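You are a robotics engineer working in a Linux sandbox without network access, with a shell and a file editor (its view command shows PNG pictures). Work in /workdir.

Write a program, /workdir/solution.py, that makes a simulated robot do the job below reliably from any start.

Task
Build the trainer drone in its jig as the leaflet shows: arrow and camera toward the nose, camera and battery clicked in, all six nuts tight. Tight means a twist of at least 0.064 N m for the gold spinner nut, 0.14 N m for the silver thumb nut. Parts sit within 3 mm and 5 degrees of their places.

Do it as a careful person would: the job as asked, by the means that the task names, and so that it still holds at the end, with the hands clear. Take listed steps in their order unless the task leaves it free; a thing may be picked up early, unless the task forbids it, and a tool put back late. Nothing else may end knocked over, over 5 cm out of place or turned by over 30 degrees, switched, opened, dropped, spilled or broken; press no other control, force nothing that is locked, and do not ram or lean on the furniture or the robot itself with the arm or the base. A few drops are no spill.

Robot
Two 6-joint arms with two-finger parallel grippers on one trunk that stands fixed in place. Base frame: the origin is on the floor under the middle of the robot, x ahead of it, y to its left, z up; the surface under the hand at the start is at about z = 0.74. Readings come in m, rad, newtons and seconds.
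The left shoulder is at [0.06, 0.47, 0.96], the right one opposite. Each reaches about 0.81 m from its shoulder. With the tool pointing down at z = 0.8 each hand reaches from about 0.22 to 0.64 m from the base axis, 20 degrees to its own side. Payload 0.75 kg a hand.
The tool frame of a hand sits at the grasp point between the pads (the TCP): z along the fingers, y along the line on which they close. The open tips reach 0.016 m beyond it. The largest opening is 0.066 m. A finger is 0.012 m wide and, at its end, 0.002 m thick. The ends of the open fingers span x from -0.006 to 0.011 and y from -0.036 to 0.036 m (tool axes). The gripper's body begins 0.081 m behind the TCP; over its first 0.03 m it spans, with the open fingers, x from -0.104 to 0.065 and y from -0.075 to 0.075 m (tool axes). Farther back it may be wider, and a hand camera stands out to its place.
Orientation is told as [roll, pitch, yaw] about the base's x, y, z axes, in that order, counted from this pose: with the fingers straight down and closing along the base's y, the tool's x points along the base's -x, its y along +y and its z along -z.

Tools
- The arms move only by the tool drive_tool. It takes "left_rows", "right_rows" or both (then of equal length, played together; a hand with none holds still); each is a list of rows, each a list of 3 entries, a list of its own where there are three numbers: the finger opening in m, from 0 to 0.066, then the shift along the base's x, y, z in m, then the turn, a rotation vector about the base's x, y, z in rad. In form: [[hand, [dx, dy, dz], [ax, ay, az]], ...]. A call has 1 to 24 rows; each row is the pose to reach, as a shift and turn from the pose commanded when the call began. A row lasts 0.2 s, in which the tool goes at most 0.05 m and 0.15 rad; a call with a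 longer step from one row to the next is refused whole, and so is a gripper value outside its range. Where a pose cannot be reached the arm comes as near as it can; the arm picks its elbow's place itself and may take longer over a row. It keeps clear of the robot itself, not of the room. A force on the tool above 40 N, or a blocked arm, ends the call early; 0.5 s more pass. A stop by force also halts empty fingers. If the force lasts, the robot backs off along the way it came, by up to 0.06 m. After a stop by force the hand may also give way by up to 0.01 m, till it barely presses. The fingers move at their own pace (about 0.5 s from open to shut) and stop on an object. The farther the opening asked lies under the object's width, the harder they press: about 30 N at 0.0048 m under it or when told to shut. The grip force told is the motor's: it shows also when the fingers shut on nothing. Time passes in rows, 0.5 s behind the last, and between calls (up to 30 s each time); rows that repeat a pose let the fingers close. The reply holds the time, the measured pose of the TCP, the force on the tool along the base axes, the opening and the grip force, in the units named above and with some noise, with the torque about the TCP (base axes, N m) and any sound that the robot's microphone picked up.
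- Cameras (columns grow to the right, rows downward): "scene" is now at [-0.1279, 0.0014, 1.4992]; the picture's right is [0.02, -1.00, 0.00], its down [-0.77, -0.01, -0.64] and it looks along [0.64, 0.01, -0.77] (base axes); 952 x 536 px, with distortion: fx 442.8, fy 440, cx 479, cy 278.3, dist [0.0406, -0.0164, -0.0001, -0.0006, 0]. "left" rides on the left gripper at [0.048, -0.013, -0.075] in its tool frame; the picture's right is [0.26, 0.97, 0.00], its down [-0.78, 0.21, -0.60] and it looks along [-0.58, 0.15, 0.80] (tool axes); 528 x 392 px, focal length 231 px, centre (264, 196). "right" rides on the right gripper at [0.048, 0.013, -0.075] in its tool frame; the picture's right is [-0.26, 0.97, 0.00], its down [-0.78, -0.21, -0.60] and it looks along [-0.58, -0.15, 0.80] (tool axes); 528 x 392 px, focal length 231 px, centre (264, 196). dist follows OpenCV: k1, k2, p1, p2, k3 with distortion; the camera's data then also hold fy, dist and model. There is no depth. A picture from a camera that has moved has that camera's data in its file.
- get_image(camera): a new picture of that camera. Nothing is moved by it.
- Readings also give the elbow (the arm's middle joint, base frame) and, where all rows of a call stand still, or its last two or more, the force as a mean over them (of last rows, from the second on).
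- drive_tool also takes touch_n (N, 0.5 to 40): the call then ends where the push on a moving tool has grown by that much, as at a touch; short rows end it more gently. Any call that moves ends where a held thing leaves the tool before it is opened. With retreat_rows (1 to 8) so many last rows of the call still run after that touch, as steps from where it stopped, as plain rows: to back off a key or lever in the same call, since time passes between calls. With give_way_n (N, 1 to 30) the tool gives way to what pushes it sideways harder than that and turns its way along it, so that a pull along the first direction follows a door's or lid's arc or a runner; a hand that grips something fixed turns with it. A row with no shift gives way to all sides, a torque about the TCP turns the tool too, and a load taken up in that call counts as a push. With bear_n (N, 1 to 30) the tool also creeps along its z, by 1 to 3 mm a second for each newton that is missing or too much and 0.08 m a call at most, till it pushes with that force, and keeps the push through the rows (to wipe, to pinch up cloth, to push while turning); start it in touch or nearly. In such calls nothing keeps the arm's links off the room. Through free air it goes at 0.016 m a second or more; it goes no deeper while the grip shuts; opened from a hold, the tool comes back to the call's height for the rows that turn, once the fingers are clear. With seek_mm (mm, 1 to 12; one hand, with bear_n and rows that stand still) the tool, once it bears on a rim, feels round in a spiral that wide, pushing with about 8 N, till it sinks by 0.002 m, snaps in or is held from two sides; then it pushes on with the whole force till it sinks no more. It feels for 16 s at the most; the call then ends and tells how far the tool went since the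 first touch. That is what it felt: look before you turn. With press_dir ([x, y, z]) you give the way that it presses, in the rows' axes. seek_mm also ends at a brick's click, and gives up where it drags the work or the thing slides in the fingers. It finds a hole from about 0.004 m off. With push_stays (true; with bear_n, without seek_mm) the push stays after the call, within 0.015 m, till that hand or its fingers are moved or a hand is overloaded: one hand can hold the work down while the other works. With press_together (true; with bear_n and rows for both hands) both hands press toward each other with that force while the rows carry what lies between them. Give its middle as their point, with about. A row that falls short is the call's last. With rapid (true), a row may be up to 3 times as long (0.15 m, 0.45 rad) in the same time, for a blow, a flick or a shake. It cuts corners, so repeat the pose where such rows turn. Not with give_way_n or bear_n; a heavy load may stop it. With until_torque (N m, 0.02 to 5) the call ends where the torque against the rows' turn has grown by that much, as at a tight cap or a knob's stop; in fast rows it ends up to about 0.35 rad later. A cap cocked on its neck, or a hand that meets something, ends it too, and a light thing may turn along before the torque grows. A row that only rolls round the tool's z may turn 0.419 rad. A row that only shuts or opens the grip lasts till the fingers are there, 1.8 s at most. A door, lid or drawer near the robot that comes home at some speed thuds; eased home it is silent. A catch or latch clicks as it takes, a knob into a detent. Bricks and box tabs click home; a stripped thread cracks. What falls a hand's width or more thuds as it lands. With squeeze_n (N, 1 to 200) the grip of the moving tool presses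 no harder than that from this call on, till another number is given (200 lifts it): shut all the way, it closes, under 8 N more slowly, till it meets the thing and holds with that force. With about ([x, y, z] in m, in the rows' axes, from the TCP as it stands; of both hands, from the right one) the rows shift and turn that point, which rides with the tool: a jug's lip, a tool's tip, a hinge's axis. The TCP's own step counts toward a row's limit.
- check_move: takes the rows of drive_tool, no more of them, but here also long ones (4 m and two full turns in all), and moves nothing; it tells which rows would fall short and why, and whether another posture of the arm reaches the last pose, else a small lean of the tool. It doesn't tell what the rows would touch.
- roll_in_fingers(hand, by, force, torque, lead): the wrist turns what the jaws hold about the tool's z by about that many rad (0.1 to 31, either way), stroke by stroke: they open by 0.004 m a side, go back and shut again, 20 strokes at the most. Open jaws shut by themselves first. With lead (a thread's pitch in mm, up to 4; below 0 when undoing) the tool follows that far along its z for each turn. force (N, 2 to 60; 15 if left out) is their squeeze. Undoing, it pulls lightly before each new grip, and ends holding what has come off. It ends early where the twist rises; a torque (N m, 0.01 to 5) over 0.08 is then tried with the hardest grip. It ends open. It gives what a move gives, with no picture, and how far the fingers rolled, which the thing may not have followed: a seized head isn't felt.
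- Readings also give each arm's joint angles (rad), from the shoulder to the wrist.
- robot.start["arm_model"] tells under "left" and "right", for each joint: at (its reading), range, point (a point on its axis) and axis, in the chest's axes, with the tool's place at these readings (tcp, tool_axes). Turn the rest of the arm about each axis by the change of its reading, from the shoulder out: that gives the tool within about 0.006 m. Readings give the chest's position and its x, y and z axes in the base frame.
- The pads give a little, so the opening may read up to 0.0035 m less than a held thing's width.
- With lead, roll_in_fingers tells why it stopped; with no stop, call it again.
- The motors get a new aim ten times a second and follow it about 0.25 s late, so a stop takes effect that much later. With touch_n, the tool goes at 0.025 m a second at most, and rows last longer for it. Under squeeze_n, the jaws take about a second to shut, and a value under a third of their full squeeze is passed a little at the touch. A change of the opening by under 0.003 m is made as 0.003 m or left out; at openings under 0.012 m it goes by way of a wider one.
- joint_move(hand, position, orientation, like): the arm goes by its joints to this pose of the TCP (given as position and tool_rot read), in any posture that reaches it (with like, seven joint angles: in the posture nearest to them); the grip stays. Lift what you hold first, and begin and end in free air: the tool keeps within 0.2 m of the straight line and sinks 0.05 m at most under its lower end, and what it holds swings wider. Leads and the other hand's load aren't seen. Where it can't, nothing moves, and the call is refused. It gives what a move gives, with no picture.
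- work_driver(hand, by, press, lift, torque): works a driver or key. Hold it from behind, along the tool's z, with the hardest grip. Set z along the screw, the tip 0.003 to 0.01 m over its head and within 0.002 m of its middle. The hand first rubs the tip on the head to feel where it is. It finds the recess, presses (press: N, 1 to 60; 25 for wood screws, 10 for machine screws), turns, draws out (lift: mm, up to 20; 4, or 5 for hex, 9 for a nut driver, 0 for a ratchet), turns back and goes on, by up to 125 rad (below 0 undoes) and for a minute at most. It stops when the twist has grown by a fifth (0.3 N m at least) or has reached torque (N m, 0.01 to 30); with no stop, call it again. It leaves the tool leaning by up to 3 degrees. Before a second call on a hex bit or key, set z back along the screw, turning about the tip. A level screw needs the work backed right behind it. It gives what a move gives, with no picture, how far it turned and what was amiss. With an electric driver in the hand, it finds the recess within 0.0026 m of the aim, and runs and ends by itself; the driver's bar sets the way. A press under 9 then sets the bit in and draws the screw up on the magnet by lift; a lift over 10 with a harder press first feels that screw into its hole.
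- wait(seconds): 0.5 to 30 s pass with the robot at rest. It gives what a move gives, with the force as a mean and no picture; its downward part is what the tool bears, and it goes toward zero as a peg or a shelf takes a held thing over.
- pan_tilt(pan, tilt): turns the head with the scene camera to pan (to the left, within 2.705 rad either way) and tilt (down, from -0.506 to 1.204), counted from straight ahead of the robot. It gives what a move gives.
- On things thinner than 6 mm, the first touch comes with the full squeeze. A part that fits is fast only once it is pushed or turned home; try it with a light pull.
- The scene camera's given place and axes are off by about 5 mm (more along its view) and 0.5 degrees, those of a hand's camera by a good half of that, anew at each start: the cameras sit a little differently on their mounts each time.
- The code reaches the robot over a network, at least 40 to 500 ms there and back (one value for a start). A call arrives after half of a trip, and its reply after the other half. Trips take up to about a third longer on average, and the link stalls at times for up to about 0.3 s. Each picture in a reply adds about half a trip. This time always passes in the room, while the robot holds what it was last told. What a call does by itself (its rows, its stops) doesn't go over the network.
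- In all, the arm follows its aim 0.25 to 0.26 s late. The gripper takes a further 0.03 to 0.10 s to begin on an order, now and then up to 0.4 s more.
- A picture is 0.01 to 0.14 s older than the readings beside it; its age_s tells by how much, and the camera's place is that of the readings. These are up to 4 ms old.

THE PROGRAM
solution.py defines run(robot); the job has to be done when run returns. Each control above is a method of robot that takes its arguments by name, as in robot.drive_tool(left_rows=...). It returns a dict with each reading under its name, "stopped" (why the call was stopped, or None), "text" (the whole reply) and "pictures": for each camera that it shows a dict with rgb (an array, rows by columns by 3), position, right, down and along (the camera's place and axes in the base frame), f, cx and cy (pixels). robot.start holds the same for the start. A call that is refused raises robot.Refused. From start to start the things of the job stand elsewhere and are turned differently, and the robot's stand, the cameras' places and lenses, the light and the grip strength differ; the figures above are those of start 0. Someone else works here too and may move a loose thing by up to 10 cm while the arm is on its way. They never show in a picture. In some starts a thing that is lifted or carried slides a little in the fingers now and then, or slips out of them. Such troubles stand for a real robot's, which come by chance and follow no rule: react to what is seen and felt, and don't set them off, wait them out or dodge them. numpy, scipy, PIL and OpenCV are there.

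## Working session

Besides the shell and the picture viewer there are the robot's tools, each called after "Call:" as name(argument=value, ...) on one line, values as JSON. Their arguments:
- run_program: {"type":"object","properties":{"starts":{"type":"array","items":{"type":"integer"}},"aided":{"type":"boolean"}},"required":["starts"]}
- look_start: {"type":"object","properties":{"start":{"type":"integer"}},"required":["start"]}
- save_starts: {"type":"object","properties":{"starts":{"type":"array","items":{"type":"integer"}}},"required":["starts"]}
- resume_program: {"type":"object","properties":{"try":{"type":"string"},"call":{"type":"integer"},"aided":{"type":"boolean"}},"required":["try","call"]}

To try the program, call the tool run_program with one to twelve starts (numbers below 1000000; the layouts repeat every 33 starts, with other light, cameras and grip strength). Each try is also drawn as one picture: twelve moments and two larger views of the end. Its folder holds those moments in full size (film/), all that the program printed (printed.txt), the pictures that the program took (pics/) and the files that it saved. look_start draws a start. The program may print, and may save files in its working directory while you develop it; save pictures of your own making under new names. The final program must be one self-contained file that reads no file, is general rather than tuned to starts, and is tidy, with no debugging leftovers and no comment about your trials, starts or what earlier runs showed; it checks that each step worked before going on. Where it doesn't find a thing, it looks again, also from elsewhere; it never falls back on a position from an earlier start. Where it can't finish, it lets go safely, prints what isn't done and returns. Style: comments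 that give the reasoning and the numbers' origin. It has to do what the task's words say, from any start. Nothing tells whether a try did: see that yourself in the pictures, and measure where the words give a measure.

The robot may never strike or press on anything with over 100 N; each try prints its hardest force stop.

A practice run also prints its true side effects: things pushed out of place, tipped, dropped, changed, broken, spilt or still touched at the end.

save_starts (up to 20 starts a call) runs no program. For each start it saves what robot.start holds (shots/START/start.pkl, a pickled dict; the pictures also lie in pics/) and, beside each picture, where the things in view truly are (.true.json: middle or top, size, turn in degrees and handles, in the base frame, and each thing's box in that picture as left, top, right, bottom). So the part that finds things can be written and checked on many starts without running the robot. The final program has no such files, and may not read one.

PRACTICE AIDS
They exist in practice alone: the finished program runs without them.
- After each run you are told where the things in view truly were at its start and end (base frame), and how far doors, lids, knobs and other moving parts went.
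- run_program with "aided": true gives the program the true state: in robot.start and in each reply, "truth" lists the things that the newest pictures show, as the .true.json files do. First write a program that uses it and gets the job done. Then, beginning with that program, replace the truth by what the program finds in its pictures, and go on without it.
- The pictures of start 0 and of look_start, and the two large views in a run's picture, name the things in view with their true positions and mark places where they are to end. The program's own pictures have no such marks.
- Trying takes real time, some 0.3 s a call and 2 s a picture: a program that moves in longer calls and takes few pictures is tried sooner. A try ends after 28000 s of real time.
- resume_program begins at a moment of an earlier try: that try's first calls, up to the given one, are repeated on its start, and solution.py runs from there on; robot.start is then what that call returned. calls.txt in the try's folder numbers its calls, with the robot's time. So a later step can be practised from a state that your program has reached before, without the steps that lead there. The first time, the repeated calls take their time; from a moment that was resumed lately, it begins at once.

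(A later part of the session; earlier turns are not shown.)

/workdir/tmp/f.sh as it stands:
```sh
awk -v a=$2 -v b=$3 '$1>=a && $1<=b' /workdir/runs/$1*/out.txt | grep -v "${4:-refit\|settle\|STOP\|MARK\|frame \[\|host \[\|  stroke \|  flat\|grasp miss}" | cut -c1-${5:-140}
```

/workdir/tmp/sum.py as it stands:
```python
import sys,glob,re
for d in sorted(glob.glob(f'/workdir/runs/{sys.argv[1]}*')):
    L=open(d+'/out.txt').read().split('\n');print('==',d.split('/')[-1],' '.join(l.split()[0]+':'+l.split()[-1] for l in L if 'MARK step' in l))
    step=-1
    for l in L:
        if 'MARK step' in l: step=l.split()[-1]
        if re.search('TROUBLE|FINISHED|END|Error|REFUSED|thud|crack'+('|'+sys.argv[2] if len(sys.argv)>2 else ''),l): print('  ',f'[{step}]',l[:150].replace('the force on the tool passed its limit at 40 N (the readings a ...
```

Call:
run_program(starts=[121,122,123,124,125,126,127,128,129,130,131,132], aided=true)

```text
start 121: the program ran to its end; ended at 7043 s after 2401 calls; force stops 0; side effects: none; picture: runs/042_start121/film.png
truly, at the start (base frame, m): bottom plate middle [0.586, -0.095, 0.776], turned -113.0 degrees; red motor arm middle [0.4, -0.195, 0.76], turned -7.0 degrees; red motor arm middle [0.427, -0.474, 0.76], turned 36.0 degrees; grey motor arm middle [0.277, -0.268, 0.76], turned -81.0 degrees; grey motor arm middle [0.408, -0.315, 0.76], turned -146.0 degrees; clamp plate middle [0.561, -0.222, 0.765], turned 60.0 degrees; autopilot board middle [0.589, 0.23, 0.748], turned 135.0 degrees; battery plate middle [0.63, -0.327, 0.752], turned -96.0 degrees; white propeller middle [0.454, 0.427, 0.764], turned 0.0 degrees; blue propeller middle [0.586, 0.429, 0.764], turned 0.0 degrees; white propeller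 middle [0.44, 0.278, 0.75], turned -13.0 degrees; blue propeller middle [0.586, 0.293, 0.764], turned 0.0 degrees; yellow camera middle [0.33, 0.07, 0.751], turned 40.0 degrees; silver thumb nut middle [0.287, 0.32, 0.746], turned -126.0 degrees; silver thumb nut middle [0.386, 0.18, 0.746], turned 107.0 degrees; trainer battery middle [0.352, -0.009, 0.756], turned 147.0 degrees
truly, at the end (base frame, m): bottom plate middle [0.493, 0.05, 0.791], turned -90.0 degrees; red motor arm middle [0.453, 0.103, 0.787], turned 135.0 degrees; red motor arm middle [0.453, -0.004, 0.787], turned -134.0 degrees; grey motor arm middle [0.559, -0.003, 0.788], turned -45.0 degrees; grey motor arm middle [0.558, 0.104, 0.787], turned 46.0 degrees; clamp plate middle [0.505, 0.05, 0.787], turned 90.0 degrees; autopilot board middle [0.505, 0.05, 0.783], turned -90.0 degrees; battery plate middle [0.505, 0.05, 0.808], turned 90.0 degrees; white propeller middle [0.42, 0.153, 0.796], turned 88.0 degrees; blue propeller middle [0.408, -0.029, 0.796], turned 132.0 degrees; white propeller middle [0.579, -0.033, 0.796], turned 164.0 degrees; blue propeller middle [0.587, 0.153, 0.796], turned 107.0 degrees; yellow camera middle [0.427, 0.05, 0.781], turned -90.0 degrees; silver thumb nut middle [0.453, 0.05, 0.812], turned 65.0 degrees; silver thumb nut middle [0.557, 0.05, 0.812], turned 122.0 degrees; trainer battery middle [0.505, 0.05, 0.822], turned -90.0 degrees

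start 122: the program ran to its end; ended at 3158 s after 1524 calls; force stops 0; side effects: none; picture: runs/042_start122/film.png
truly, at the start (base frame, m): bottom plate middle [0.65, 0.137, 0.772], turned 20.0 degrees; red motor arm middle [0.381, -0.042, 0.76], turned -5.0 degrees; red motor arm middle [0.417, -0.132, 0.76], turned 4.0 degrees; grey motor arm middle [0.365, -0.222, 0.76], turned -166.0 degrees; grey motor arm middle [0.427, -0.313, 0.76], turned -20.0 degrees; clamp plate middle [0.56, -0.158, 0.765], turned -90.0 degrees; autopilot board middle [0.326, 0.394, 0.748], turned -94.0 degrees; battery plate middle [0.579, -0.239, 0.755], turned -93.0 degrees; white propeller middle [0.454, 0.527, 0.764], turned 0.0 degrees; blue propeller middle [0.586, 0.529, 0.764], turned 0.0 degrees; white propeller middle [0.471, 0.386, 0.75], turned -9.0 degrees; blue propeller middle [0.586, 0.393, 0.764], turned 0.0 degrees; yellow camera middle [0.334, 0.145, 0.751], turned 89.0 degrees; silver thumb nut middle [0.667, 0.264, 0.746], turned 107.0 degrees; silver thumb nut middle [0.301, 0.561, 0.746], turned 130.0 degrees; trainer battery middle [0.337, 0.044, 0.756], turned 55.0 degrees
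truly, at the end (base frame, m): bottom plate middle [0.523, 0.188, 0.794], turned -40.0 degrees; red motor arm middle [0.458, 0.193, 0.79], turned -177.0 degrees; red motor arm middle [0.54, 0.122, 0.797], turned -83.0 degrees; grey motor arm middle [0.526, 0.271, 0.782], turned 94.0 degrees; grey motor arm middle [0.606, 0.203, 0.796], turned 5.0 degrees; clamp plate middle [0.531, 0.197, 0.792], turned 140.0 degrees; autopilot board middle [0.531, 0.197, 0.788], turned -40.0 degrees; battery plate middle [0.53, 0.2, 0.812], turned 140.0 degrees; white propeller middle [0.454, 0.527, 0.764], turned 0.0 degrees; blue propeller middle [0.586, 0.529, 0.764], turned 0.0 degrees; white propeller middle [0.471, 0.386, 0.75], turned -9.0 degrees; blue propeller middle [0.586, 0.393, 0.764], turned 0.0 degrees; yellow camera middle [0.481, 0.136, 0.785], turned -40.0 degrees; silver thumb nut middle [0.563, 0.239, 0.814], turned -23.0 degrees; silver thumb nut middle [0.495, 0.16, 0.821], turned -146.0 degrees; trainer battery middle [0.337, 0.044, 0.756], turned 55.0 degrees

start 123: the program ran to its end; ended at 6283 s after 2280 calls; force stops 0; side effects: none; picture: runs/042_start123/film.png
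truly, at the start (base frame, m): bottom plate middle [0.484, -0.291, 0.774], turned 107.0 degrees; red motor arm middle [0.383, -0.2, 0.76], turned -2.0 degrees; red motor arm middle [0.328, -0.415, 0.76], turned 157.0 degrees; grey motor arm middle [0.51, -0.497, 0.76], turned -176.0 degrees; grey motor arm middle [0.316, -0.098, 0.76], turned 78.0 degrees; clamp plate middle [0.649, -0.024, 0.76], turned 15.0 degrees; autopilot board middle [0.298, 0.176, 0.748], turned 136.0 degrees; battery plate middle [0.558, -0.38, 0.755], turned -91.0 degrees; white propeller middle [0.444, 0.364, 0.75], turned -5.0 degrees; blue propeller middle [0.586, 0.379, 0.764], turned 0.0 degrees; white propeller middle [0.468, 0.24, 0.75], turned -3.0 degrees; blue propeller middle [0.586, 0.243, 0.764], turned 0.0 degrees; yellow camera middle [0.363, 0.093, 0.751], turned -63.0 degrees; silver thumb nut middle [0.592, 0.128, 0.746], turned 54.0 degrees; silver thumb nut middle [0.309, 0.315, 0.746], turned 28.0 degrees; trainer battery middle [0.319, 0.016, 0.756], turned -82.0 degrees
truly, at the end (base frame, m): bottom plate middle [0.493, 0.0, 0.791], turned -90.0 degrees; red motor arm middle [0.452, 0.053, 0.787], turned 135.0 degrees; red motor arm middle [0.452, -0.052, 0.787], turned -135.0 degrees; grey motor arm middle [0.558, -0.052, 0.787], turned -45.0 degrees; grey motor arm middle [0.558, 0.052, 0.787], turned 43.0 degrees; clamp plate middle [0.504, 0.0, 0.787], turned -90.0 degrees; autopilot board middle [0.504, 0.0, 0.783], turned -90.0 degrees; battery plate middle [0.505, 0.0, 0.808], turned 90.0 degrees; white propeller middle [0.426, 0.076, 0.796], turned -48.0 degrees; blue propeller middle [0.43, -0.08, 0.796], turned 27.0 degrees; white propeller middle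 [0.598, -0.1, 0.796], turned -62.0 degrees; blue propeller middle [0.601, 0.073, 0.796], turned -65.0 degrees; yellow camera middle [0.426, 0.0, 0.781], turned -90.0 degrees; silver thumb nut middle [0.557, 0.001, 0.812], turned 11.0 degrees; silver thumb nut middle [0.453, 0.0, 0.812], turned -119.0 degrees; trainer battery middle [0.505, 0.0, 0.822], turned -90.0 degrees

start 124: the program ran to its end; ended at 6092 s after 2182 calls; force stops 6, the hardest at 40 N; side effects: none; picture: runs/042_start124/film.png
truly, at the start (base frame, m): bottom plate middle [0.604, -0.146, 0.767], turned 89.0 degrees; red motor arm middle [0.362, -0.179, 0.76], turned -31.0 degrees; red motor arm middle [0.375, -0.267, 0.76], turned 0.0 degrees; grey motor arm middle [0.363, -0.508, 0.76], turned 70.0 degrees; grey motor arm middle [0.311, -0.361, 0.76], turned 124.0 degrees; clamp plate middle [0.53, -0.251, 0.765], turned -64.0 degrees; autopilot board middle [0.658, 0.063, 0.748], turned 23.0 degrees; battery plate middle [0.637, -0.417, 0.751], turned -74.0 degrees; white propeller middle [0.454, 0.377, 0.764], turned 0.0 degrees; blue propeller middle [0.586, 0.379, 0.764], turned 0.0 degrees; white propeller middle [0.467, 0.24, 0.75], turned -4.0 degrees; blue propeller middle [0.586, 0.243, 0.764], turned 0.0 degrees; yellow camera middle [0.43, -0.325, 0.751], turned 19.0 degrees; silver thumb nut middle [0.654, 0.159, 0.746], turned -90.0 degrees; silver thumb nut middle [0.444, 0.473, 0.746], turned 87.0 degrees; trainer battery middle [0.342, -0.031, 0.756], turned -178.0 degrees
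truly, at the end (base frame, m): bottom plate middle [0.493, 0.0, 0.791], turned -90.0 degrees; red motor arm middle [0.453, 0.053, 0.787], turned 135.0 degrees; red motor arm middle [0.452, -0.052, 0.787], turned -135.0 degrees; grey motor arm middle [0.559, -0.052, 0.788], turned -44.0 degrees; grey motor arm middle [0.557, 0.054, 0.787], turned 46.0 degrees; clamp plate middle [0.505, 0.0, 0.787], turned -90.0 degrees; autopilot board middle [0.504, 0.0, 0.783], turned -90.0 degrees; battery plate middle [0.505, 0.0, 0.808], turned -90.0 degrees; white propeller middle [0.431, 0.083, 0.796], turned -18.0 degrees; blue propeller middle [0.421, -0.073, 0.796], turned 70.0 degrees; white propeller middle [0.608, -0.086, 0.796], turned 4.0 degrees; blue propeller middle [0.599, 0.077, 0.796], turned -62.0 degrees; yellow camera middle [0.426, 0.0, 0.781], turned -90.0 degrees; silver thumb nut middle [0.557, 0.0, 0.812], turned -99.0 degrees; silver thumb nut middle [0.453, 0.0, 0.812], turned -164.0 degrees; trainer battery middle [0.505, 0.0, 0.822], turned 90.0 degrees

start 125: the program ran to its end; ended at 5911 s after 2188 calls; force stops 0; side effects: none; picture: runs/042_start125/film.png
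truly, at the start (base frame, m): bottom plate middle [0.601, -0.127, 0.772], turned 127.0 degrees; red motor arm middle [0.386, -0.198, 0.76], turned -8.0 degrees; red motor arm middle [0.51, -0.481, 0.76], turned 7.0 degrees; grey motor arm middle [0.294, -0.298, 0.76], turned 42.0 degrees; grey motor arm middle [0.358, -0.429, 0.76], turned 22.0 degrees; clamp plate middle [0.612, -0.288, 0.755], turned -43.0 degrees; autopilot board middle [0.297, 0.118, 0.748], turned -14.0 degrees; battery plate middle [0.461, -0.337, 0.754], turned -89.0 degrees; white propeller middle [0.404, 0.377, 0.764], turned 0.0 degrees; blue propeller middle [0.536, 0.379, 0.764], turned 0.0 degrees; white propeller middle [0.404, 0.21, 0.743], turned 11.0 degrees; blue propeller middle [0.536, 0.243, 0.764], turned 0.0 degrees; yellow camera middle [0.305, -0.046, 0.751], turned -53.0 degrees; silver thumb nut middle [0.357, 0.329, 0.746], turned -118.0 degrees; silver thumb nut middle [0.575, 0.119, 0.746], turned 25.0 degrees; trainer battery middle [0.279, -0.123, 0.756], turned -175.0 degrees
truly, at the end (base frame, m): bottom plate middle [0.443, 0.0, 0.791], turned -90.0 degrees; red motor arm middle [0.402, 0.052, 0.787], turned 135.0 degrees; red motor arm middle [0.402, -0.053, 0.787], turned -136.0 degrees; grey motor arm middle [0.509, 0.052, 0.787], turned 44.0 degrees; grey motor arm middle [0.508, -0.053, 0.787], turned -46.0 degrees; clamp plate middle [0.455, 0.0, 0.787], turned -90.0 degrees; autopilot board middle [0.454, 0.0, 0.783], turned -90.0 degrees; battery plate middle [0.455, 0.0, 0.808], turned 90.0 degrees; white propeller middle [0.38, 0.081, 0.796], turned -17.0 degrees; blue propeller middle [0.354, -0.08, 0.796], turned 146.0 degrees; white propeller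 middle [0.533, -0.078, 0.796], turned 134.0 degrees; blue propeller middle [0.544, 0.072, 0.796], turned -95.0 degrees; yellow camera middle [0.376, 0.0, 0.781], turned -90.0 degrees; silver thumb nut middle [0.403, 0.0, 0.812], turned 37.0 degrees; silver thumb nut middle [0.507, 0.0, 0.812], turned -23.0 degrees; trainer battery middle [0.455, 0.0, 0.822], turned 90.0 degrees

start 126: the program ran to its end; ended at 6918 s after 2538 calls; force stops 3, the hardest at 40 N; side effects: none; picture: runs/042_start126/film.png
truly, at the start (base frame, m): bottom plate middle [0.646, -0.389, 0.773], turned -71.0 degrees; red motor arm middle [0.293, -0.311, 0.76], turned -88.0 degrees; red motor arm middle [0.422, -0.446, 0.76], turned 124.0 degrees; grey motor arm middle [0.519, -0.639, 0.76], turned -4.0 degrees; grey motor arm middle [0.309, -0.459, 0.76], turned -87.0 degrees; clamp plate middle [0.507, -0.206, 0.763], turned -106.0 degrees; autopilot board middle [0.498, 0.093, 0.748], turned 172.0 degrees; battery plate middle [0.58, -0.517, 0.755], turned -88.0 degrees; white propeller middle [0.454, 0.277, 0.764], turned 0.0 degrees; blue propeller middle [0.586, 0.279, 0.764], turned 0.0 degrees; white propeller middle [0.454, 0.141, 0.764], turned 0.0 degrees; blue propeller middle [0.586, 0.143, 0.764], turned 0.0 degrees; yellow camera middle [0.405, -0.281, 0.751], turned -172.0 degrees; silver thumb nut middle [0.335, 0.234, 0.746], turned -28.0 degrees; silver thumb nut middle [0.374, 0.048, 0.746], turned -127.0 degrees; trainer battery middle [0.332, -0.185, 0.756], turned 0.0 degrees
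truly, at the end (base frame, m): bottom plate middle [0.493, -0.1, 0.791], turned -90.0 degrees; red motor arm middle [0.453, -0.047, 0.787], turned 135.0 degrees; red motor arm middle [0.453, -0.153, 0.787], turned -135.0 degrees; grey motor arm middle [0.559, -0.152, 0.787], turned -44.0 degrees; grey motor arm middle [0.558, -0.047, 0.787], turned 45.0 degrees; clamp plate middle [0.505, -0.1, 0.787], turned 90.0 degrees; autopilot board middle [0.505, -0.1, 0.783], turned -90.0 degrees; battery plate middle [0.505, -0.1, 0.808], turned -90.0 degrees; white propeller middle [0.43, -0.021, 0.796], turned -32.0 degrees; blue propeller middle [0.424, -0.175, 0.796], turned 59.0 degrees; white propeller middle [0.599, -0.173, 0.796], turned 72.0 degrees; blue propeller middle [0.586, 0.001, 0.796], turned 112.0 degrees; yellow camera middle [0.427, -0.1, 0.781], turned -90.0 degrees; silver thumb nut middle [0.453, -0.1, 0.812], turned 172.0 degrees; silver thumb nut middle [0.557, -0.1, 0.812], turned 160.0 degrees; trainer battery middle [0.505, -0.1, 0.822], turned 90.0 degrees

start 127: the program ran to its end; ended at 4982 s after 1997 calls; force stops 1, the hardest at 40 N; side effects: none; picture: runs/042_start127/film.png
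truly, at the start (base frame, m): bottom plate middle [0.566, -0.184, 0.777], turned 112.0 degrees; red motor arm middle [0.436, -0.428, 0.76], turned -57.0 degrees; red motor arm middle [0.401, -0.23, 0.76], turned -1.0 degrees; grey motor arm middle [0.445, -0.299, 0.76], turned -1.0 degrees; grey motor arm middle [0.339, -0.097, 0.76], turned 98.0 degrees; clamp plate middle [0.602, -0.506, 0.755], turned 100.0 degrees; autopilot board middle [0.496, 0.474, 0.748], turned -165.0 degrees; battery plate middle [0.62, -0.301, 0.755], turned -93.0 degrees; white propeller middle [0.504, 0.377, 0.764], turned 0.0 degrees; blue propeller middle [0.636, 0.379, 0.764], turned 0.0 degrees; white propeller middle [0.519, 0.243, 0.75], turned 2.0 degrees; blue propeller middle [0.636, 0.243, 0.764], turned 0.0 degrees; yellow camera middle [0.406, 0.018, 0.751], turned 148.0 degrees; silver thumb nut middle [0.461, 0.138, 0.746], turned 104.0 degrees; silver thumb nut middle [0.39, 0.33, 0.746], turned 129.0 degrees; trainer battery middle [0.418, -0.131, 0.756], turned 24.0 degrees
truly, at the end (base frame, m): bottom plate middle [0.543, 0.0, 0.791], turned -90.0 degrees; red motor arm middle [0.503, -0.053, 0.787], turned -135.0 degrees; red motor arm middle [0.503, 0.053, 0.787], turned 134.0 degrees; grey motor arm middle [0.608, -0.053, 0.788], turned -46.0 degrees; grey motor arm middle [0.61, 0.052, 0.787], turned 43.0 degrees; clamp plate middle [0.555, 0.0, 0.787], turned 90.0 degrees; battery plate middle [0.555, 0.0, 0.808], turned -90.0 degrees; white propeller middle [0.482, 0.083, 0.796], turned -19.0 degrees; blue propeller middle [0.477, -0.076, 0.796], turned 53.0 degrees; white propeller middle [0.657, -0.089, 0.796], turned 3.0 degrees; blue propeller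 middle [0.632, 0.089, 0.796], turned 164.0 degrees; yellow camera middle [0.477, 0.0, 0.781], turned -90.0 degrees; silver thumb nut middle [0.503, 0.0, 0.812], turned -67.0 degrees; trainer battery middle [0.555, 0.0, 0.822], turned -90.0 degrees; gold spinner nut middle [0.388, 0.416, 0.747], turned -17.0 degrees; gold spinner nut middle [0.646, 0.086, 0.809], turned 125.0 degrees

start 128: the program ran to its end; ended at 5840 s after 2275 calls; force stops 1, the hardest at 40 N; side effects: none; picture: runs/042_start128/film.png
truly, at the start (base frame, m): bottom plate middle [0.604, -0.265, 0.777], turned 81.0 degrees; red motor arm middle [0.353, -0.204, 0.76], turned -23.0 degrees; red motor arm middle [0.392, -0.33, 0.76], turned -89.0 degrees; grey motor arm middle [0.608, -0.546, 0.76], turned 13.0 degrees; grey motor arm middle [0.391, -0.486, 0.76], turned -132.0 degrees; clamp plate middle [0.619, -0.367, 0.763], turned -97.0 degrees; autopilot board middle [0.462, -0.224, 0.748], turned -64.0 degrees; battery plate middle [0.553, -0.469, 0.755], turned -84.0 degrees; white propeller middle [0.454, 0.327, 0.764], turned 0.0 degrees; blue propeller middle [0.586, 0.329, 0.764], turned 0.0 degrees; white propeller middle [0.448, 0.164, 0.747], turned 27.0 degrees; blue propeller middle [0.586, 0.193, 0.764], turned 0.0 degrees; yellow camera middle [0.641, -0.086, 0.751], turned 35.0 degrees; silver thumb nut middle [0.644, 0.092, 0.746], turned -31.0 degrees; silver thumb nut middle [0.349, 0.226, 0.746], turned 61.0 degrees; trainer battery middle [0.358, -0.063, 0.756], turned -168.0 degrees
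truly, at the end (base frame, m): bottom plate middle [0.493, -0.05, 0.791], turned -90.0 degrees; red motor arm middle [0.452, 0.003, 0.787], turned 134.0 degrees; red motor arm middle [0.452, -0.103, 0.787], turned -135.0 degrees; grey motor arm middle [0.558, -0.102, 0.787], turned -45.0 degrees; grey motor arm middle [0.557, 0.003, 0.787], turned 46.0 degrees; clamp plate middle [0.505, -0.05, 0.787], turned -90.0 degrees; autopilot board middle [0.505, -0.05, 0.783], turned -90.0 degrees; battery plate middle [0.504, -0.05, 0.808], turned 90.0 degrees; white propeller middle [0.409, 0.027, 0.796], turned -124.0 degrees; blue propeller middle [0.403, -0.137, 0.796], turned 173.0 degrees; white propeller middle [0.593, -0.122, 0.796], turned 92.0 degrees; blue propeller middle [0.587, 0.053, 0.796], turned 101.0 degrees; yellow camera middle [0.426, -0.05, 0.781], turned -90.0 degrees; silver thumb nut middle [0.557, -0.05, 0.812], turned 139.0 degrees; silver thumb nut middle [0.453, -0.05, 0.812], turned -108.0 degrees; trainer battery middle [0.504, -0.05, 0.822], turned 90.0 degrees

start 129: the program ran to its end; ended at 6425 s after 2445 calls; force stops 1, the hardest at 40 N; side effects: none; picture: runs/042_start129/film.png
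truly, at the start (base frame, m): bottom plate middle [0.496, -0.095, 0.776], turned -132.0 degrees; red motor arm middle [0.339, -0.148, 0.76], turned -167.0 degrees; red motor arm middle [0.392, -0.221, 0.76], turned 7.0 degrees; grey motor arm middle [0.374, -0.297, 0.76], turned 8.0 degrees; grey motor arm middle [0.342, -0.461, 0.76], turned 83.0 degrees; clamp plate middle [0.537, -0.435, 0.755], turned 91.0 degrees; autopilot board middle [0.452, 0.2, 0.748], turned -93.0 degrees; battery plate middle [0.618, -0.328, 0.753], turned -94.0 degrees; white propeller middle [0.469, 0.426, 0.75], turned -1.0 degrees; blue propeller middle [0.586, 0.429, 0.764], turned 0.0 degrees; white propeller middle [0.454, 0.291, 0.764], turned 0.0 degrees; blue propeller middle [0.586, 0.293, 0.764], turned 0.0 degrees; yellow camera middle [0.349, 0.364, 0.751], turned 103.0 degrees; silver thumb nut middle [0.328, 0.248, 0.746], turned -58.0 degrees; silver thumb nut middle [0.69, 0.238, 0.746], turned 147.0 degrees; trainer battery middle [0.355, 0.027, 0.756], turned 6.0 degrees
truly, at the end (base frame, m): bottom plate middle [0.493, 0.05, 0.791], turned -90.0 degrees; red motor arm middle [0.453, 0.103, 0.787], turned 134.0 degrees; red motor arm middle [0.452, -0.002, 0.787], turned -137.0 degrees; grey motor arm middle [0.559, 0.102, 0.787], turned 44.0 degrees; grey motor arm middle [0.558, -0.003, 0.788], turned -45.0 degrees; clamp plate middle [0.505, 0.05, 0.787], turned 90.0 degrees; autopilot board middle [0.505, 0.05, 0.783], turned -90.0 degrees; battery plate middle [0.505, 0.05, 0.808], turned 90.0 degrees; white propeller middle [0.416, 0.153, 0.796], turned 103.0 degrees; blue propeller middle [0.428, -0.028, 0.796], turned 28.0 degrees; white propeller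 middle [0.589, -0.052, 0.796], turned -103.0 degrees; blue propeller middle [0.6, 0.122, 0.796], turned -73.0 degrees; yellow camera middle [0.427, 0.05, 0.781], turned -90.0 degrees; silver thumb nut middle [0.453, 0.05, 0.812], turned -102.0 degrees; silver thumb nut middle [0.557, 0.05, 0.812], turned 86.0 degrees; trainer battery middle [0.505, 0.05, 0.822], turned 90.0 degrees

start 130: the program ran to its end; ended at 2609 s after 1107 calls; force stops 1, the hardest at 40 N; side effects: none; picture: runs/042_start130/film.png
truly, at the start (base frame, m): bottom plate middle [0.623, -0.377, 0.774], turned -35.0 degrees; red motor arm middle [0.473, -0.284, 0.76], turned -4.0 degrees; red motor arm middle [0.409, -0.355, 0.76], turned 14.0 degrees; grey motor arm middle [0.347, -0.456, 0.76], turned -4.0 degrees; grey motor arm middle [0.376, -0.528, 0.76], turned 2.0 degrees; clamp plate middle [0.399, -0.653, 0.755], turned 86.0 degrees; autopilot board middle [0.354, -0.096, 0.748], turned -104.0 degrees; battery plate middle [0.557, -0.563, 0.755], turned -87.0 degrees; white propeller middle [0.454, 0.227, 0.764], turned 0.0 degrees; blue propeller middle [0.586, 0.229, 0.764], turned 0.0 degrees; white propeller middle [0.454, 0.091, 0.764], turned 0.0 degrees; blue propeller middle [0.586, 0.093, 0.764], turned 0.0 degrees; yellow camera middle [0.431, -0.01, 0.751], turned -116.0 degrees; silver thumb nut middle [0.299, 0.019, 0.746], turned 94.0 degrees; trainer battery middle [0.35, -0.265, 0.756], turned -63.0 degrees; gold spinner nut middle [0.378, -0.002, 0.747], turned 7.0 degrees
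truly, at the end (base frame, m): bottom plate middle [0.493, -0.15, 0.791], turned -90.0 degrees; red motor arm middle [0.452, -0.097, 0.787], turned 135.0 degrees; red motor arm middle [0.452, -0.202, 0.787], turned -135.0 degrees; grey motor arm middle [0.559, -0.098, 0.787], turned 43.0 degrees; grey motor arm middle [0.557, -0.203, 0.787], turned -45.0 degrees; clamp plate middle [0.504, -0.15, 0.787], turned 90.0 degrees; battery plate middle [0.505, -0.15, 0.808], turned 90.0 degrees; white propeller middle [0.454, 0.227, 0.764], turned 0.0 degrees; blue propeller middle [0.586, 0.229, 0.764], turned 0.0 degrees; white propeller middle [0.454, 0.091, 0.764], turned 0.0 degrees; blue propeller middle [0.586, 0.093, 0.764], turned 0.0 degrees; yellow camera middle [0.426, -0.149, 0.781], turned -90.0 degrees; silver thumb nut middle [0.557, -0.15, 0.812], turned -98.0 degrees; silver thumb nut middle [0.603, 0.099, 0.746], turned -103.0 degrees; trainer battery middle [0.35, -0.265, 0.756], turned -63.0 degrees; gold spinner nut middle [0.378, -0.002, 0.747], turned 30.0 degrees

start 131: the program ran to its end; ended at 3443 s after 1546 calls; force stops 0; side effects: tq nut is still touched; picture: runs/042_start131/film.png
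truly, at the start (base frame, m): bottom plate middle [0.504, -0.223, 0.774], turned 114.0 degrees; red motor arm middle [0.346, -0.271, 0.76], turned -1.0 degrees; red motor arm middle [0.39, -0.346, 0.76], turned 31.0 degrees; grey motor arm middle [0.349, -0.449, 0.76], turned -21.0 degrees; grey motor arm middle [0.454, -0.594, 0.76], turned 107.0 degrees; clamp plate middle [0.538, -0.376, 0.765], turned 114.0 degrees; autopilot board middle [0.467, 0.053, 0.748], turned 77.0 degrees; battery plate middle [0.56, -0.473, 0.755], turned -87.0 degrees; white propeller middle [0.454, 0.277, 0.764], turned 0.0 degrees; blue propeller middle [0.586, 0.279, 0.764], turned 0.0 degrees; white propeller middle [0.454, 0.141, 0.764], turned 0.0 degrees; blue propeller middle [0.607, 0.151, 0.747], turned 7.0 degrees; yellow camera middle [0.376, -0.123, 0.751], turned 24.0 degrees; silver thumb nut middle [0.311, 0.044, 0.746], turned 158.0 degrees; silver thumb nut middle [0.376, 0.111, 0.746], turned 162.0 degrees; trainer battery middle [0.362, -0.198, 0.756], turned -9.0 degrees
truly, at the end (base frame, m): bottom plate middle [0.567, -0.098, 0.797], turned -110.0 degrees; red motor arm middle [0.56, -0.027, 0.786], turned 97.0 degrees; red motor arm middle [0.51, -0.139, 0.787], turned -153.0 degrees; grey motor arm middle [0.647, -0.065, 0.787], turned 27.0 degrees; grey motor arm middle [0.573, -0.173, 0.785], turned -114.0 degrees; clamp plate middle [0.579, -0.101, 0.799], turned 70.0 degrees; autopilot board middle [0.578, -0.102, 0.795], turned -110.0 degrees; battery plate middle [0.579, -0.102, 0.82], turned 70.0 degrees; white propeller middle [0.312, 0.09, 0.744], turned 91.0 degrees; blue propeller middle [0.35, 0.136, 0.744], turned 150.0 degrees; white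 propeller middle [0.319, -0.074, 0.744], turned -154.0 degrees; blue propeller middle [0.607, 0.151, 0.747], turned 7.0 degrees; yellow camera middle [0.505, -0.075, 0.787], turned -110.0 degrees; silver thumb nut middle [0.557, -0.095, 0.825], turned -110.0 degrees; silver thumb nut middle [0.628, -0.119, 0.823], turned 123.0 degrees; trainer battery middle [0.362, -0.198, 0.756], turned -9.0 degrees

start 132: the program ran to its end; ended at 6331 s after 2260 calls; force stops 1, the hardest at 40 N; side effects: none; picture: runs/042_start132/film.png
truly, at the start (base frame, m): bottom plate middle [0.665, -0.165, 0.767], turned -176.0 degrees; red motor arm middle [0.364, -0.246, 0.76], turned -1.0 degrees; red motor arm middle [0.363, -0.144, 0.76], turned 82.0 degrees; grey motor arm middle [0.422, -0.346, 0.76], turned 76.0 degrees; grey motor arm middle [0.367, -0.516, 0.76], turned 72.0 degrees; clamp plate middle [0.533, -0.26, 0.765], turned -58.0 degrees; autopilot board middle [0.345, -0.029, 0.748], turned -146.0 degrees; battery plate middle [0.642, -0.459, 0.751], turned -84.0 degrees; white propeller middle [0.454, 0.327, 0.764], turned 0.0 degrees; blue propeller middle [0.586, 0.329, 0.764], turned 0.0 degrees; white propeller middle [0.454, 0.191, 0.764], turned 0.0 degrees; blue propeller middle [0.573, 0.205, 0.75], turned 6.0 degrees; yellow camera middle [0.354, 0.054, 0.751], turned 157.0 degrees; silver thumb nut middle [0.408, 0.092, 0.746], turned 147.0 degrees; silver thumb nut middle [0.523, 0.429, 0.746], turned -35.0 degrees; trainer battery middle [0.323, -0.381, 0.756], turned 45.0 degrees
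truly, at the end (base frame, m): bottom plate middle [0.493, -0.05, 0.791], turned -90.0 degrees; red motor arm middle [0.453, -0.104, 0.787], turned -134.0 degrees; red motor arm middle [0.452, 0.003, 0.787], turned 135.0 degrees; grey motor arm middle [0.559, 0.002, 0.787], turned 44.0 degrees; grey motor arm middle [0.558, -0.102, 0.787], turned -45.0 degrees; clamp plate middle [0.505, -0.05, 0.787], turned -90.0 degrees; autopilot board middle [0.505, -0.05, 0.783], turned -90.0 degrees; battery plate middle [0.505, -0.05, 0.808], turned -90.0 degrees; white propeller middle [0.411, 0.051, 0.796], turned 120.0 degrees; blue propeller middle [0.432, -0.146, 0.796], turned -29.0 degrees; white propeller middle [0.601, -0.124, 0.796], turned 59.0 degrees; blue propeller middle [0.609, 0.033, 0.796], turned -17.0 degrees; yellow camera middle [0.427, -0.05, 0.781], turned -90.0 degrees; silver thumb nut middle [0.557, -0.05, 0.812], turned 12.0 degrees; silver thumb nut middle [0.453, -0.05, 0.812], turned 5.0 degrees; trainer battery middle [0.505, -0.05, 0.822], turned -90.0 degrees
```

```bash
cd /workdir; python tmp/sum.py 042 | cut -c1-220
```

```text
== 042_start121 105:0 137:1 184:2 241:3 378:4 409:5 438:6 511:7 557:8 609:9 700:10 991:11 1025:12 1061:13 1124:14 1160:15 1200:16 1381:17 1662:18 1809:19
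   [3]  338 TROUBLE the red motor arm does not go in 
   [10]  916 TROUBLE the left hand was stopped: stopped in row 12 (left hand): the held thing left the tool; the commanded pose is now the measured one 
   [10]  937 TROUBLE the left hand was stopped: stopped in row 12 (left hand): the held thing left the tool; the commanded pose is now the measured one 
   [19] 2401 FINISHED []
   [19] 2401 END rss 344 cpu 178.96 clock 7043.00 wall 4057.60
== 042_start122 107:0 149:1 208:2 260:3 325:4 441:5 491:6 572:7 601:8 745:9 839:10
   [4]  400 TROUBLE the red motor arm does not go in 
   [8]  703 TROUBLE the battery plate does not go in 
   [9]  751 TROUBLE the thumb nut is not where it should be 
   [10]  926 TROUBLE the left hand was stopped: stopped in row 12 (left hand): the arm was blocked (hand on something outside); the commanded pose is now the 
   [10]  936 TROUBLE the thumb nut is not where it should be 
   [10] 1016 TROUBLE the thumb nut is not where it should be 
   [10] 1096 TROUBLE no hand gets at the thumb nut 
   [10] 1102 TROUBLE no hand gets at the thumb nut 
   [10] 1108 TROUBLE no hand gets at the thumb nut 
   [10] 1114 TROUBLE the thumb nut is not where it should be 
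   [10] 1195 TROUBLE the thumb nut is not where it should be 
   [10] 1275 TROUBLE the thumb nut is not where it should be 
   [10] 1287 TROUBLE the thumb nut is not where it should be 
   [10] 1367 TROUBLE the thumb nut is not where it should be 
   [10] 1379 TROUBLE the thumb nut is not where it should be 
   [10] 1524 TROUBLE the thumb nut is not where it should be 
   [10] 1524 END rss 346 cpu 323.90 clock 3157.60 wall 1539.81
== 042_start123 105:0 135:1 169:2 223:3 252:4 282:5 329:6 488:7 534:8 585:9 688:10 1144:11 1178:12 1228:13 1294:14 1334:15 1388:16 1585:17 1808:18 2006:19
   [6]  422 TROUBLE the camera does not go in 
   [19] 2280 FINISHED []
   [19] 2280 END rss 337 cpu 169.79 clock 6282.90 wall 3470.61
== 042_start124 170:0 218:1 297:2 349:3 379:4 409:5 438:6 488:7 518:8 552:9 650:10 980:11 1018:12 1056:13 1117:14 1152:15 1195:16 1371:17 1654:18 1890:19
   [2]  307 TROUBLE the grey motor arm has moved 
   [2]  313 TROUBLE the grey motor arm is not where it should be 
   [10]  691 TROUBLE the left hand was stopped: stopped in row 5 (left hand): 40N the 
   [10]  714 TROUBLE the left hand was stopped: stopped in row 5 (left hand): 40N the 
   [10]  724 TROUBLE the left hand was stopped: stopped in row 6 (left hand): 40N the 
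   [10]  742 TROUBLE the left hand was stopped: stopped in row 5 (left hand): 40N the 
   [10]  755 TROUBLE the left hand was stopped: stopped in row 1 (left hand): 40N the 
   [10]  757 TROUBLE the left hand was stopped: stopped in row 4 (left hand): 40N the 
   [18] 1812 TROUBLE the spinner nut gives way 
   [18] 1843 TROUBLE the spinner nut gives way 
   [19] 2182 FINISHED []
   [19] 2182 END rss 346 cpu 255.58 clock 6091.50 wall 3562.25
== 042_start125 105:0 135:1 184:2 216:3 303:4 333:5 393:6 463:7 497:8 532:9 623:10 948:11 983:12 1020:13 1080:14 1166:15 1208:16 1428:17 1762:18 1925:19
   [3]  272 TROUBLE the red motor arm does not sit right 
   [14] 1093 TROUBLE the white propeller is not where it should be 
   [14] 1116 TROUBLE the fingers missed the white propeller 
   [14] 1127 TROUBLE the white propeller is not where it should be 
   [19] 2188 FINISHED []
   [19] 2188 END rss 336 cpu 174.45 clock 5911.10 wall 3373.55
== 042_start126 237:0 265:1 297:2 325:3 365:4 393:5 422:6 494:7 548:8 575:9 667:10 1132:11 1169:12 1241:13 1301:14 1338:15 1403:16 1685:17 1942:18 2202:19
   [10]  673 TROUBLE the thumb nut is not where it should be 
   [12] 1192 TROUBLE the blue propeller cannot be brought there as it is held 
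   [19] 2429 TROUBLE the left hand was stopped: stopped in row 5 (left hand): 40N the 
   [19] 2455 TROUBLE the left hand was stopped: stopped in row 5 (left hand): 40N the 
   [19] 2491 TROUBLE the right hand was stopped: stopped in row 5 (right hand): 40N th
   [19] 2538 FINISHED []
   [19] 2538 END rss 348 cpu 261.92 clock 6917.90 wall 4028.55
== 042_start127 105:0 177:1 213:2 246:3 278:4 307:5 348:6 578:7 620:8 671:9 841:10 1169:11 1219:12 1352:13 1415:14 1451:15 1525:16 1714:17
   [0]  120 TROUBLE the right hand was stopped: stopped in row 8 (right hand): the held thing left the tool; the commanded pose is now the measured one 
   [6]  458 TROUBLE the camera does not go in 
   [6]  537 TROUBLE the camera does not go in 
   [9]  710 TROUBLE the left hand was stopped: stopped in row 8 (left hand): 40N the 
   [10] 1047 TROUBLE the right hand was stopped: stopped in row 13 (right hand): the held thing left the tool; the commanded pose is now the measured one 
   [10] 1063 TROUBLE the right hand was stopped: stopped in row 9 (right hand): the held thing left the tool; the commanded pose is now the measured one 
   [10] 1081 TROUBLE the right hand was stopped: stopped in row 13 (right hand): the held thing left the tool; the commanded pose is now the measured one 
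   [10] 1093 TROUBLE the right hand was stopped: stopped in row 13 (right hand): the held thing left the tool; the commanded pose is now the measured one 
   [10] 1103 TROUBLE the right hand was stopped: stopped in row 12 (right hand): the held thing left the tool; the commanded pose is now the measured one 
   [10] 1129 TROUBLE the right hand was stopped: stopped in row 12 (right hand): the held thing left the tool; the commanded pose is now the measured one 
   [11] 1178 TROUBLE the battery is not where it should be 
   [12] 1299 TROUBLE the blue propeller does not go in 
   [15] 1477 TROUBLE the blue propeller cannot be brought there as it is held 
   [16] 1610 TROUBLE the fingers do not get round the spinner nut 
   [17] 1813 TROUBLE the fingers do not get round the spinner nut 
   [17] 1997 TROUBLE the spinner nut is not down on its seat 
   [17] 1997 END rss 348 cpu 150.99 clock 4981.50 wall 2850.24
== 042_start128 105:0 154:1 204:2 342:3 375:4 402:5 432:6 551:7 581:8 613:9 713:10 980:11 1032:12 1072:13 1171:14 1211:15 1290:16 1631:17 1835:18 2018:19
   [2]  305 TROUBLE the grey motor arm does not go in 
   [11]  994 TROUBLE the right hand was stopped: stopped in row 6 (right hand): the held thing left the tool; the commanded pose is now the measured one 
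   [13] 1098 TROUBLE the left hand was stopped: stopped in row 3 (left hand): the held thing left the tool; the commanded pose is now the measured one 
   [15] 1239 TROUBLE the left hand was stopped: stopped in row 4 (left hand): the held thing left the tool; the commanded pose is now the measured one 
   [16] 1385 TROUBLE the spinner nut does not go in 
   [19] 2215 TROUBLE the right hand was stopped: stopped in row 5 (right hand): 40N th
   [19] 2275 FINISHED []
   [19] 2275 END rss 348 cpu 191.22 clock 5839.80 wall 3374.27
== 042_start129 105:0 135:1 194:2 226:3 257:4 289:5 328:6 419:7 458:8 614:9 792:10 1109:11 1143:12 1179:13 1339:14 1380:15 1453:16 1676:17 1943:18 2161:19
   [8]  554 TROUBLE the battery plate does not go in 
   [9]  691 TROUBLE the thumb nut does not go in 
   [13] 1227 TROUBLE the right hand was stopped: stopped in row 16 (right hand): the held thing left the tool; the commanded pose is now the measured one 
   [13] 1253 TROUBLE the fingers missed the white propeller 
   [17] 1879 TROUBLE the spinner nut is not down on its seat 
   [18] 2057 TROUBLE the spinner nut gives way 
   [19] 2374 TROUBLE the right hand was stopped: stopped in row 5 (right hand): 40N th
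   [19] 2445 FINISHED []
   [19] 2445 END rss 340 cpu 183.66 clock 6424.80 wall 3826.43
== 042_start130 235:0 264:1 393:2 487:3 565:4 595:5 626:6 707:7 737:8 776:9 885:10
   [1]  339 TROUBLE the grey motor arm does not go in 
   [1]  346 TROUBLE the right hand was stopped: stopped in row 6 (right hand): 40N th
   [2]  407 SOUND heard: thud
   [2]  407 TROUBLE the right hand was stopped: stopped in row 8 (right hand): the held thing left the tool; the commanded pose is now the measured one 
   [9]  787 TROUBLE the thumb nut has moved 
   [9]  795 TROUBLE the thumb nut is not where it should be 
   [10]  894 TROUBLE the thumb nut is not where it should be 
   [10]  906 TROUBLE the thumb nut is not where it should be 
   [10]  985 TROUBLE the thumb nut is not where it should be 
   [10] 1065 TROUBLE no hand gets at the thumb nut 
   [10] 1071 TROUBLE no hand gets at the spinner nut 
   [10] 1077 TROUBLE no hand gets at the spinner nut 
   [10] 1083 TROUBLE no hand gets at the spinner nut 
   [10] 1089 TROUBLE no hand gets at the spinner nut 
   [10] 1095 TROUBLE no hand gets at the spinner nut 
   [10] 1101 TROUBLE no hand gets at the spinner nut 
   [10] 1107 TROUBLE no hand gets at the spinner nut 
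   [10] 1107 END rss 393 cpu 284.76 clock 2608.60 wall 1422.29
== 042_start131 107:0 137:1 173:2 214:3 241:4 273:5 312:6 434:7 489:8 517:9
   [9]  555 TROUBLE the fingers do not get round the thumb nut 
   [9]  566 TROUBLE the thumb nut is not where it should be 
   [9]  647 TROUBLE the thumb nut is not where it should be 
   [9]  727 TROUBLE the thumb nut is not where it should be 
   [9]  748 TROUBLE the right hand was stopped: stopped in row 10 (right hand): the held thing left the tool; the commanded pose is now the measured one 
   [9]  829 TROUBLE the thumb nut is not where it should be 
   [9]  841 TROUBLE the thumb nut is not where it should be 
   [9]  854 TROUBLE the thumb nut is not where it should be 
   [9] 1136 TROUBLE the thumb nut is nowhere to be seen 
   [9] 1215 TROUBLE the thumb nut does not go in 
   [9] 1298 TROUBLE the thumb nut does not go in 
   [9] 1381 TROUBLE the thumb nut does not go in 
   [9] 1463 TROUBLE the thumb nut does not go in 
   [9] 1546 TROUBLE the thumb nut does not go in 
   [9] 1546 END rss 340 cpu 351.68 clock 3442.00 wall 1940.39
== 042_start132 105:0 138:1 191:2 225:3 253:4 283:5 314:6 549:7 580:8 608:9 700:10 976:11 1008:12 1066:13 1136:14 1173:15 1237:16 1504:17 1851:18 1984:19
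   [6]  414 TROUBLE the camera does not go in 
   [6]  497 TROUBLE the camera does not go in 
   [12] 1029 TROUBLE the fingers missed the blue propeller 
   [17] 1726 TROUBLE the spinner nut is not down on its seat 
   [19] 2091 TROUBLE the right hand was stopped: stopped in row 19 (right hand): the held thing left the tool; the commanded pose is now the measured one 
   [19] 2092 TROUBLE the left hand was stopped: stopped in row 1 (right hand): the held thing left the tool; the commanded pose is now the measured one 
   [19] 2138 TROUBLE the spinner nut gives way 
   [19] 2139 TROUBLE the left hand was stopped: stopped in row 3 (right hand): the held thing left the tool; the commanded pose is now the measured one 
   [19] 2185 TROUBLE the left hand was stopped: stopped in row 4 (left hand): 40N the 
   [19] 2260 FINISHED []
   [19] 2260 END rss 366 cpu 179.05 clock 6330.60 wall 3619.37
```

```bash
cd /workdir/tmp; cat > pc.py <<'EOF'
import glob,re,collections,sys
for batch in sys.argv[1:]:
    R=collections.defaultdict(list)
    for d in sorted(glob.glob(f'/workdir/runs/{batch}*')):
        kind=None;n=0
        for l in open(d+'/out.txt'):
            m=re.match(r'\s*(\d+) move (.*?) (left|right)',l)
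            if m: kind=m[2].replace('red ','').replace('grey ','').replace('blue ','').replace('white ','');n=0
            if re.match(r'\s*\d+ peck',l): n+=1
            if 'probed' in l: n-=1
            if 'MARK engaged' in l: R[kind].append(n)
            if 'does not go in' in l: R[kind].append(99)
    print(batch)
    for k,v in R.items(): print('  ',k,' '.join(map(str,sorted(v))).replace('99','X'))
EOF
python pc.py 041 042; cd ..; bash tmp/f.sh 042_start132 345 414 'in hand\|slid\|frame\|refit\|settle' 150 | head -50
```

```text
041
   bottom plate 1 1 1 1 1 1 1 1 1 2 2 5
   motor arm 1 1 1 1 1 1 1 1 1 1 1 1 1 1 1 1 1 1 1 1 1 1 1 1 2 2 2 2 2 2 2 3 3 4 4 4 4 5 5 5 5 5 5 6 6 8
   clamp plate 1 1 1 1 1 1 1 2 3 3 9
   camera 1 1 1 1 1 2 3 4 4 7 13 X
   autopilot board 1 1 1 1 1 1 1 1 2 7 X
   battery plate 1 1 1 1 1 1 1 2 3 3
   thumb nut 1 1 1 1 1 1 2 2 2 2 3 3 3 3 3 3 5 6 6 X
   battery 1 1 1 1 1 1 1 2 4
   propeller 1 1 1 1 1 1 1 1 1 1 1 1 1 1 1 1 1 1 1 1 1 2 2 2 2 2 3 3 3 4 4 5 5 5 6 7
   spinner nut 1 1 1 1 1 1 1 1 2 2 2 2 3 3 5 5 6 8 19 20 X X X
042
   bottom plate 1 1 1 1 1 1 1 1 1 2 2 6
   motor arm 1 1 1 1 1 1 1 1 1 1 1 1 1 1 1 1 1 1 1 1 1 2 2 2 2 2 2 2 2 2 2 2 2 3 3 3 3 3 3 4 5 6 6 7 11 12 13 21 23 X X X X
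   clamp plate 1 1 1 1 1 1 1 1 5 5 6 15
   camera 1 1 1 2 2 4 6 12 15 18 22 24 X X X X X
   autopilot board 1 1 1 1 1 1 1 2 3 6 6 7
   battery plate 1 1 1 1 1 2 2 2 2 6 9 12 X X
   thumb nut 1 1 1 1 1 1 1 1 1 1 1 1 1 2 2 2 2 2 2 3 4 23 X X X X X X X
   battery 1 1 1 1 1 1 1 2 4
   propeller 1 1 1 1 1 1 1 1 1 1 1 1 1 1 1 1 1 1 1 1 1 1 2 2 2 2 2 2 2 2 3 3 6 7 16 18 X
   spinner nut 1 1 1 1 1 1 1 1 1 1 1 1 1 1 1 1 1 2 2 2 2 2 2 2 2 2 2 3 3 3 3 4 10 10 X
 350 grasp miss [1.1 -0.6 -0.9 | 0.0 0.1 0.2]
 351 closed 20.80 of 21.20 [0.3 -0.9 -1.4 | 0.0 -0.1 -0.2]
 353 MARK held clock 742 cpu 65 wall 473 step 6
 358 host [-0.0 0.0 -0.2 | -0.0 0.0 -0.0] 0.66 267.98
 360 host [-0.2 0.1 -0.2 | -0.0 0.0 0.2] 0.62 257.85
 362 peck [0. 0.] [-0.6 -0.3  9.4] [ 1.6 -3.3  7.8] inf
 364 peck [0.25 0.25] [-0.3 -0.5  7.6] [ 2.1 -3.2  7.4] inf
 366 peck [0.25 0.5 ] [ 0.5 -0.8  7.8] [ 2.2 -2.9  7.4] inf
 368 peck [0.25 0.5 ] [1.2 0.2 7.2] [ 2.2 -1.8  6.9] inf
 369 host [-0.4 -0.0 -0.2 | -0.0 -0.0 -0.0] 0.54 319.74
 369 seen 3 [ 2.7 -1.   6.8]
 371 peck [0.   0.75] [0.  1.3 7.6] [ 1.1 -1.2  7.4] inf
 373 peck [-0.5  0.5] [-1.5  0.4  7.4] [ 1.2 -1.9  7.4] inf
 375 peck [-0.25  0.75] [-1.   0.4  7.3] [ 1.1 -1.5  7.6] inf
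 377 peck [0.25 1.  ] [-0.5  1.4  7.5] [ 2.3 -2.3  7.5] inf
 378 host [-0.1 0.2 -0.2 | -0.1 0.0 0.1] 0.57 294.39
 378 seen 7 [ 1.8 -2.5  7.5]
 380 peck [0.75 1.  ] [-0.6  2.2  7.5] [ 1.8 -0.8  7.2] inf
 382 peck [-1.25 -1.  ] [-3.   1.9  8.5] [ 0.  -2.2  7.7] inf
 384 peck [1.   1.25] [ 0.2 -0.2  7.7] [ 2.3 -1.3  7.4] inf
 386 peck [1.   1.25] [1.2 1.7 7.6] [ 2.6 -0.7  6.9] inf
 387 host [-0.3 0.1 -0.1 | -0.0 0.0 -0.0] 0.53 277.02
 387 seen 11 [ 2.5 -0.8  6.7]
 389 peck [-1.5  -1.25] [-1.9 -0.3  7.3] [-0.6 -1.8  7.2] inf
 391 peck [0. 1.] [-0.9  2.5  8.3] [ 1.8 -1.5  7.2] inf
 393 peck [-1.  1.] [-0.5  1.3  7.2] [ 0.3 -0.7  7.3] inf
 395 peck [1.5 1.5] [0.2 1.6 7.3] [ 2.3 -1.1  6.9] inf
 396 host [-0.2 0.1 -0.2 | -0.0 0.0 -0.0] 0.56 292.48
 396 seen 15 [ 2.2 -1.1  7.1]
 398 peck [-1.75 -1.5 ] [-1.2 -0.9 11.8] [-0.4 -4.7  7.4] inf
 400 peck [-2.  1.] [-3.   1.4  8.3] [-1.  -1.5  7.4] inf
 402 peck [2.  1.5] [2.1 1.5 7.9] [ 3.7 -0.7  6.7] inf
 404 peck [-1.75  1.25] [-1.4  1.3  9.6] [-0.4 -1.5  7.6] inf
 405 host [-0.2 0.1 -0.2 | -0.0 0.0 0.0] 0.57 276.77
 405 seen 19 [-0.4 -1.2  7.7]
 407 peck [1.  2.5] [ 1.6  2.1 10.8] [3.2 0.1 6.2] inf
 409 peck [-2.5 -1.5] [-1.6 -2.6 11.3] [ 0.2 -5.1  7.6] inf
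 411 peck [-2.75 -1.  ] [-2.4 -0.9 10.3] [-1.  -2.9  7.6] inf
 413 peck [0.5 3. ] [0.6 3.2 7.7] [1.4 0.2 7.5] inf
 414 host [-0.1 0.1 -0.2 | -0.1 0.0 -0.0] 0.57 300.01
 414 seen 23 [ 1.3 -0.   7.5]
 414 TROUBLE the camera does not go in 
 414 MARK trouble clock 859 cpu 66 wall 533 step 6
```

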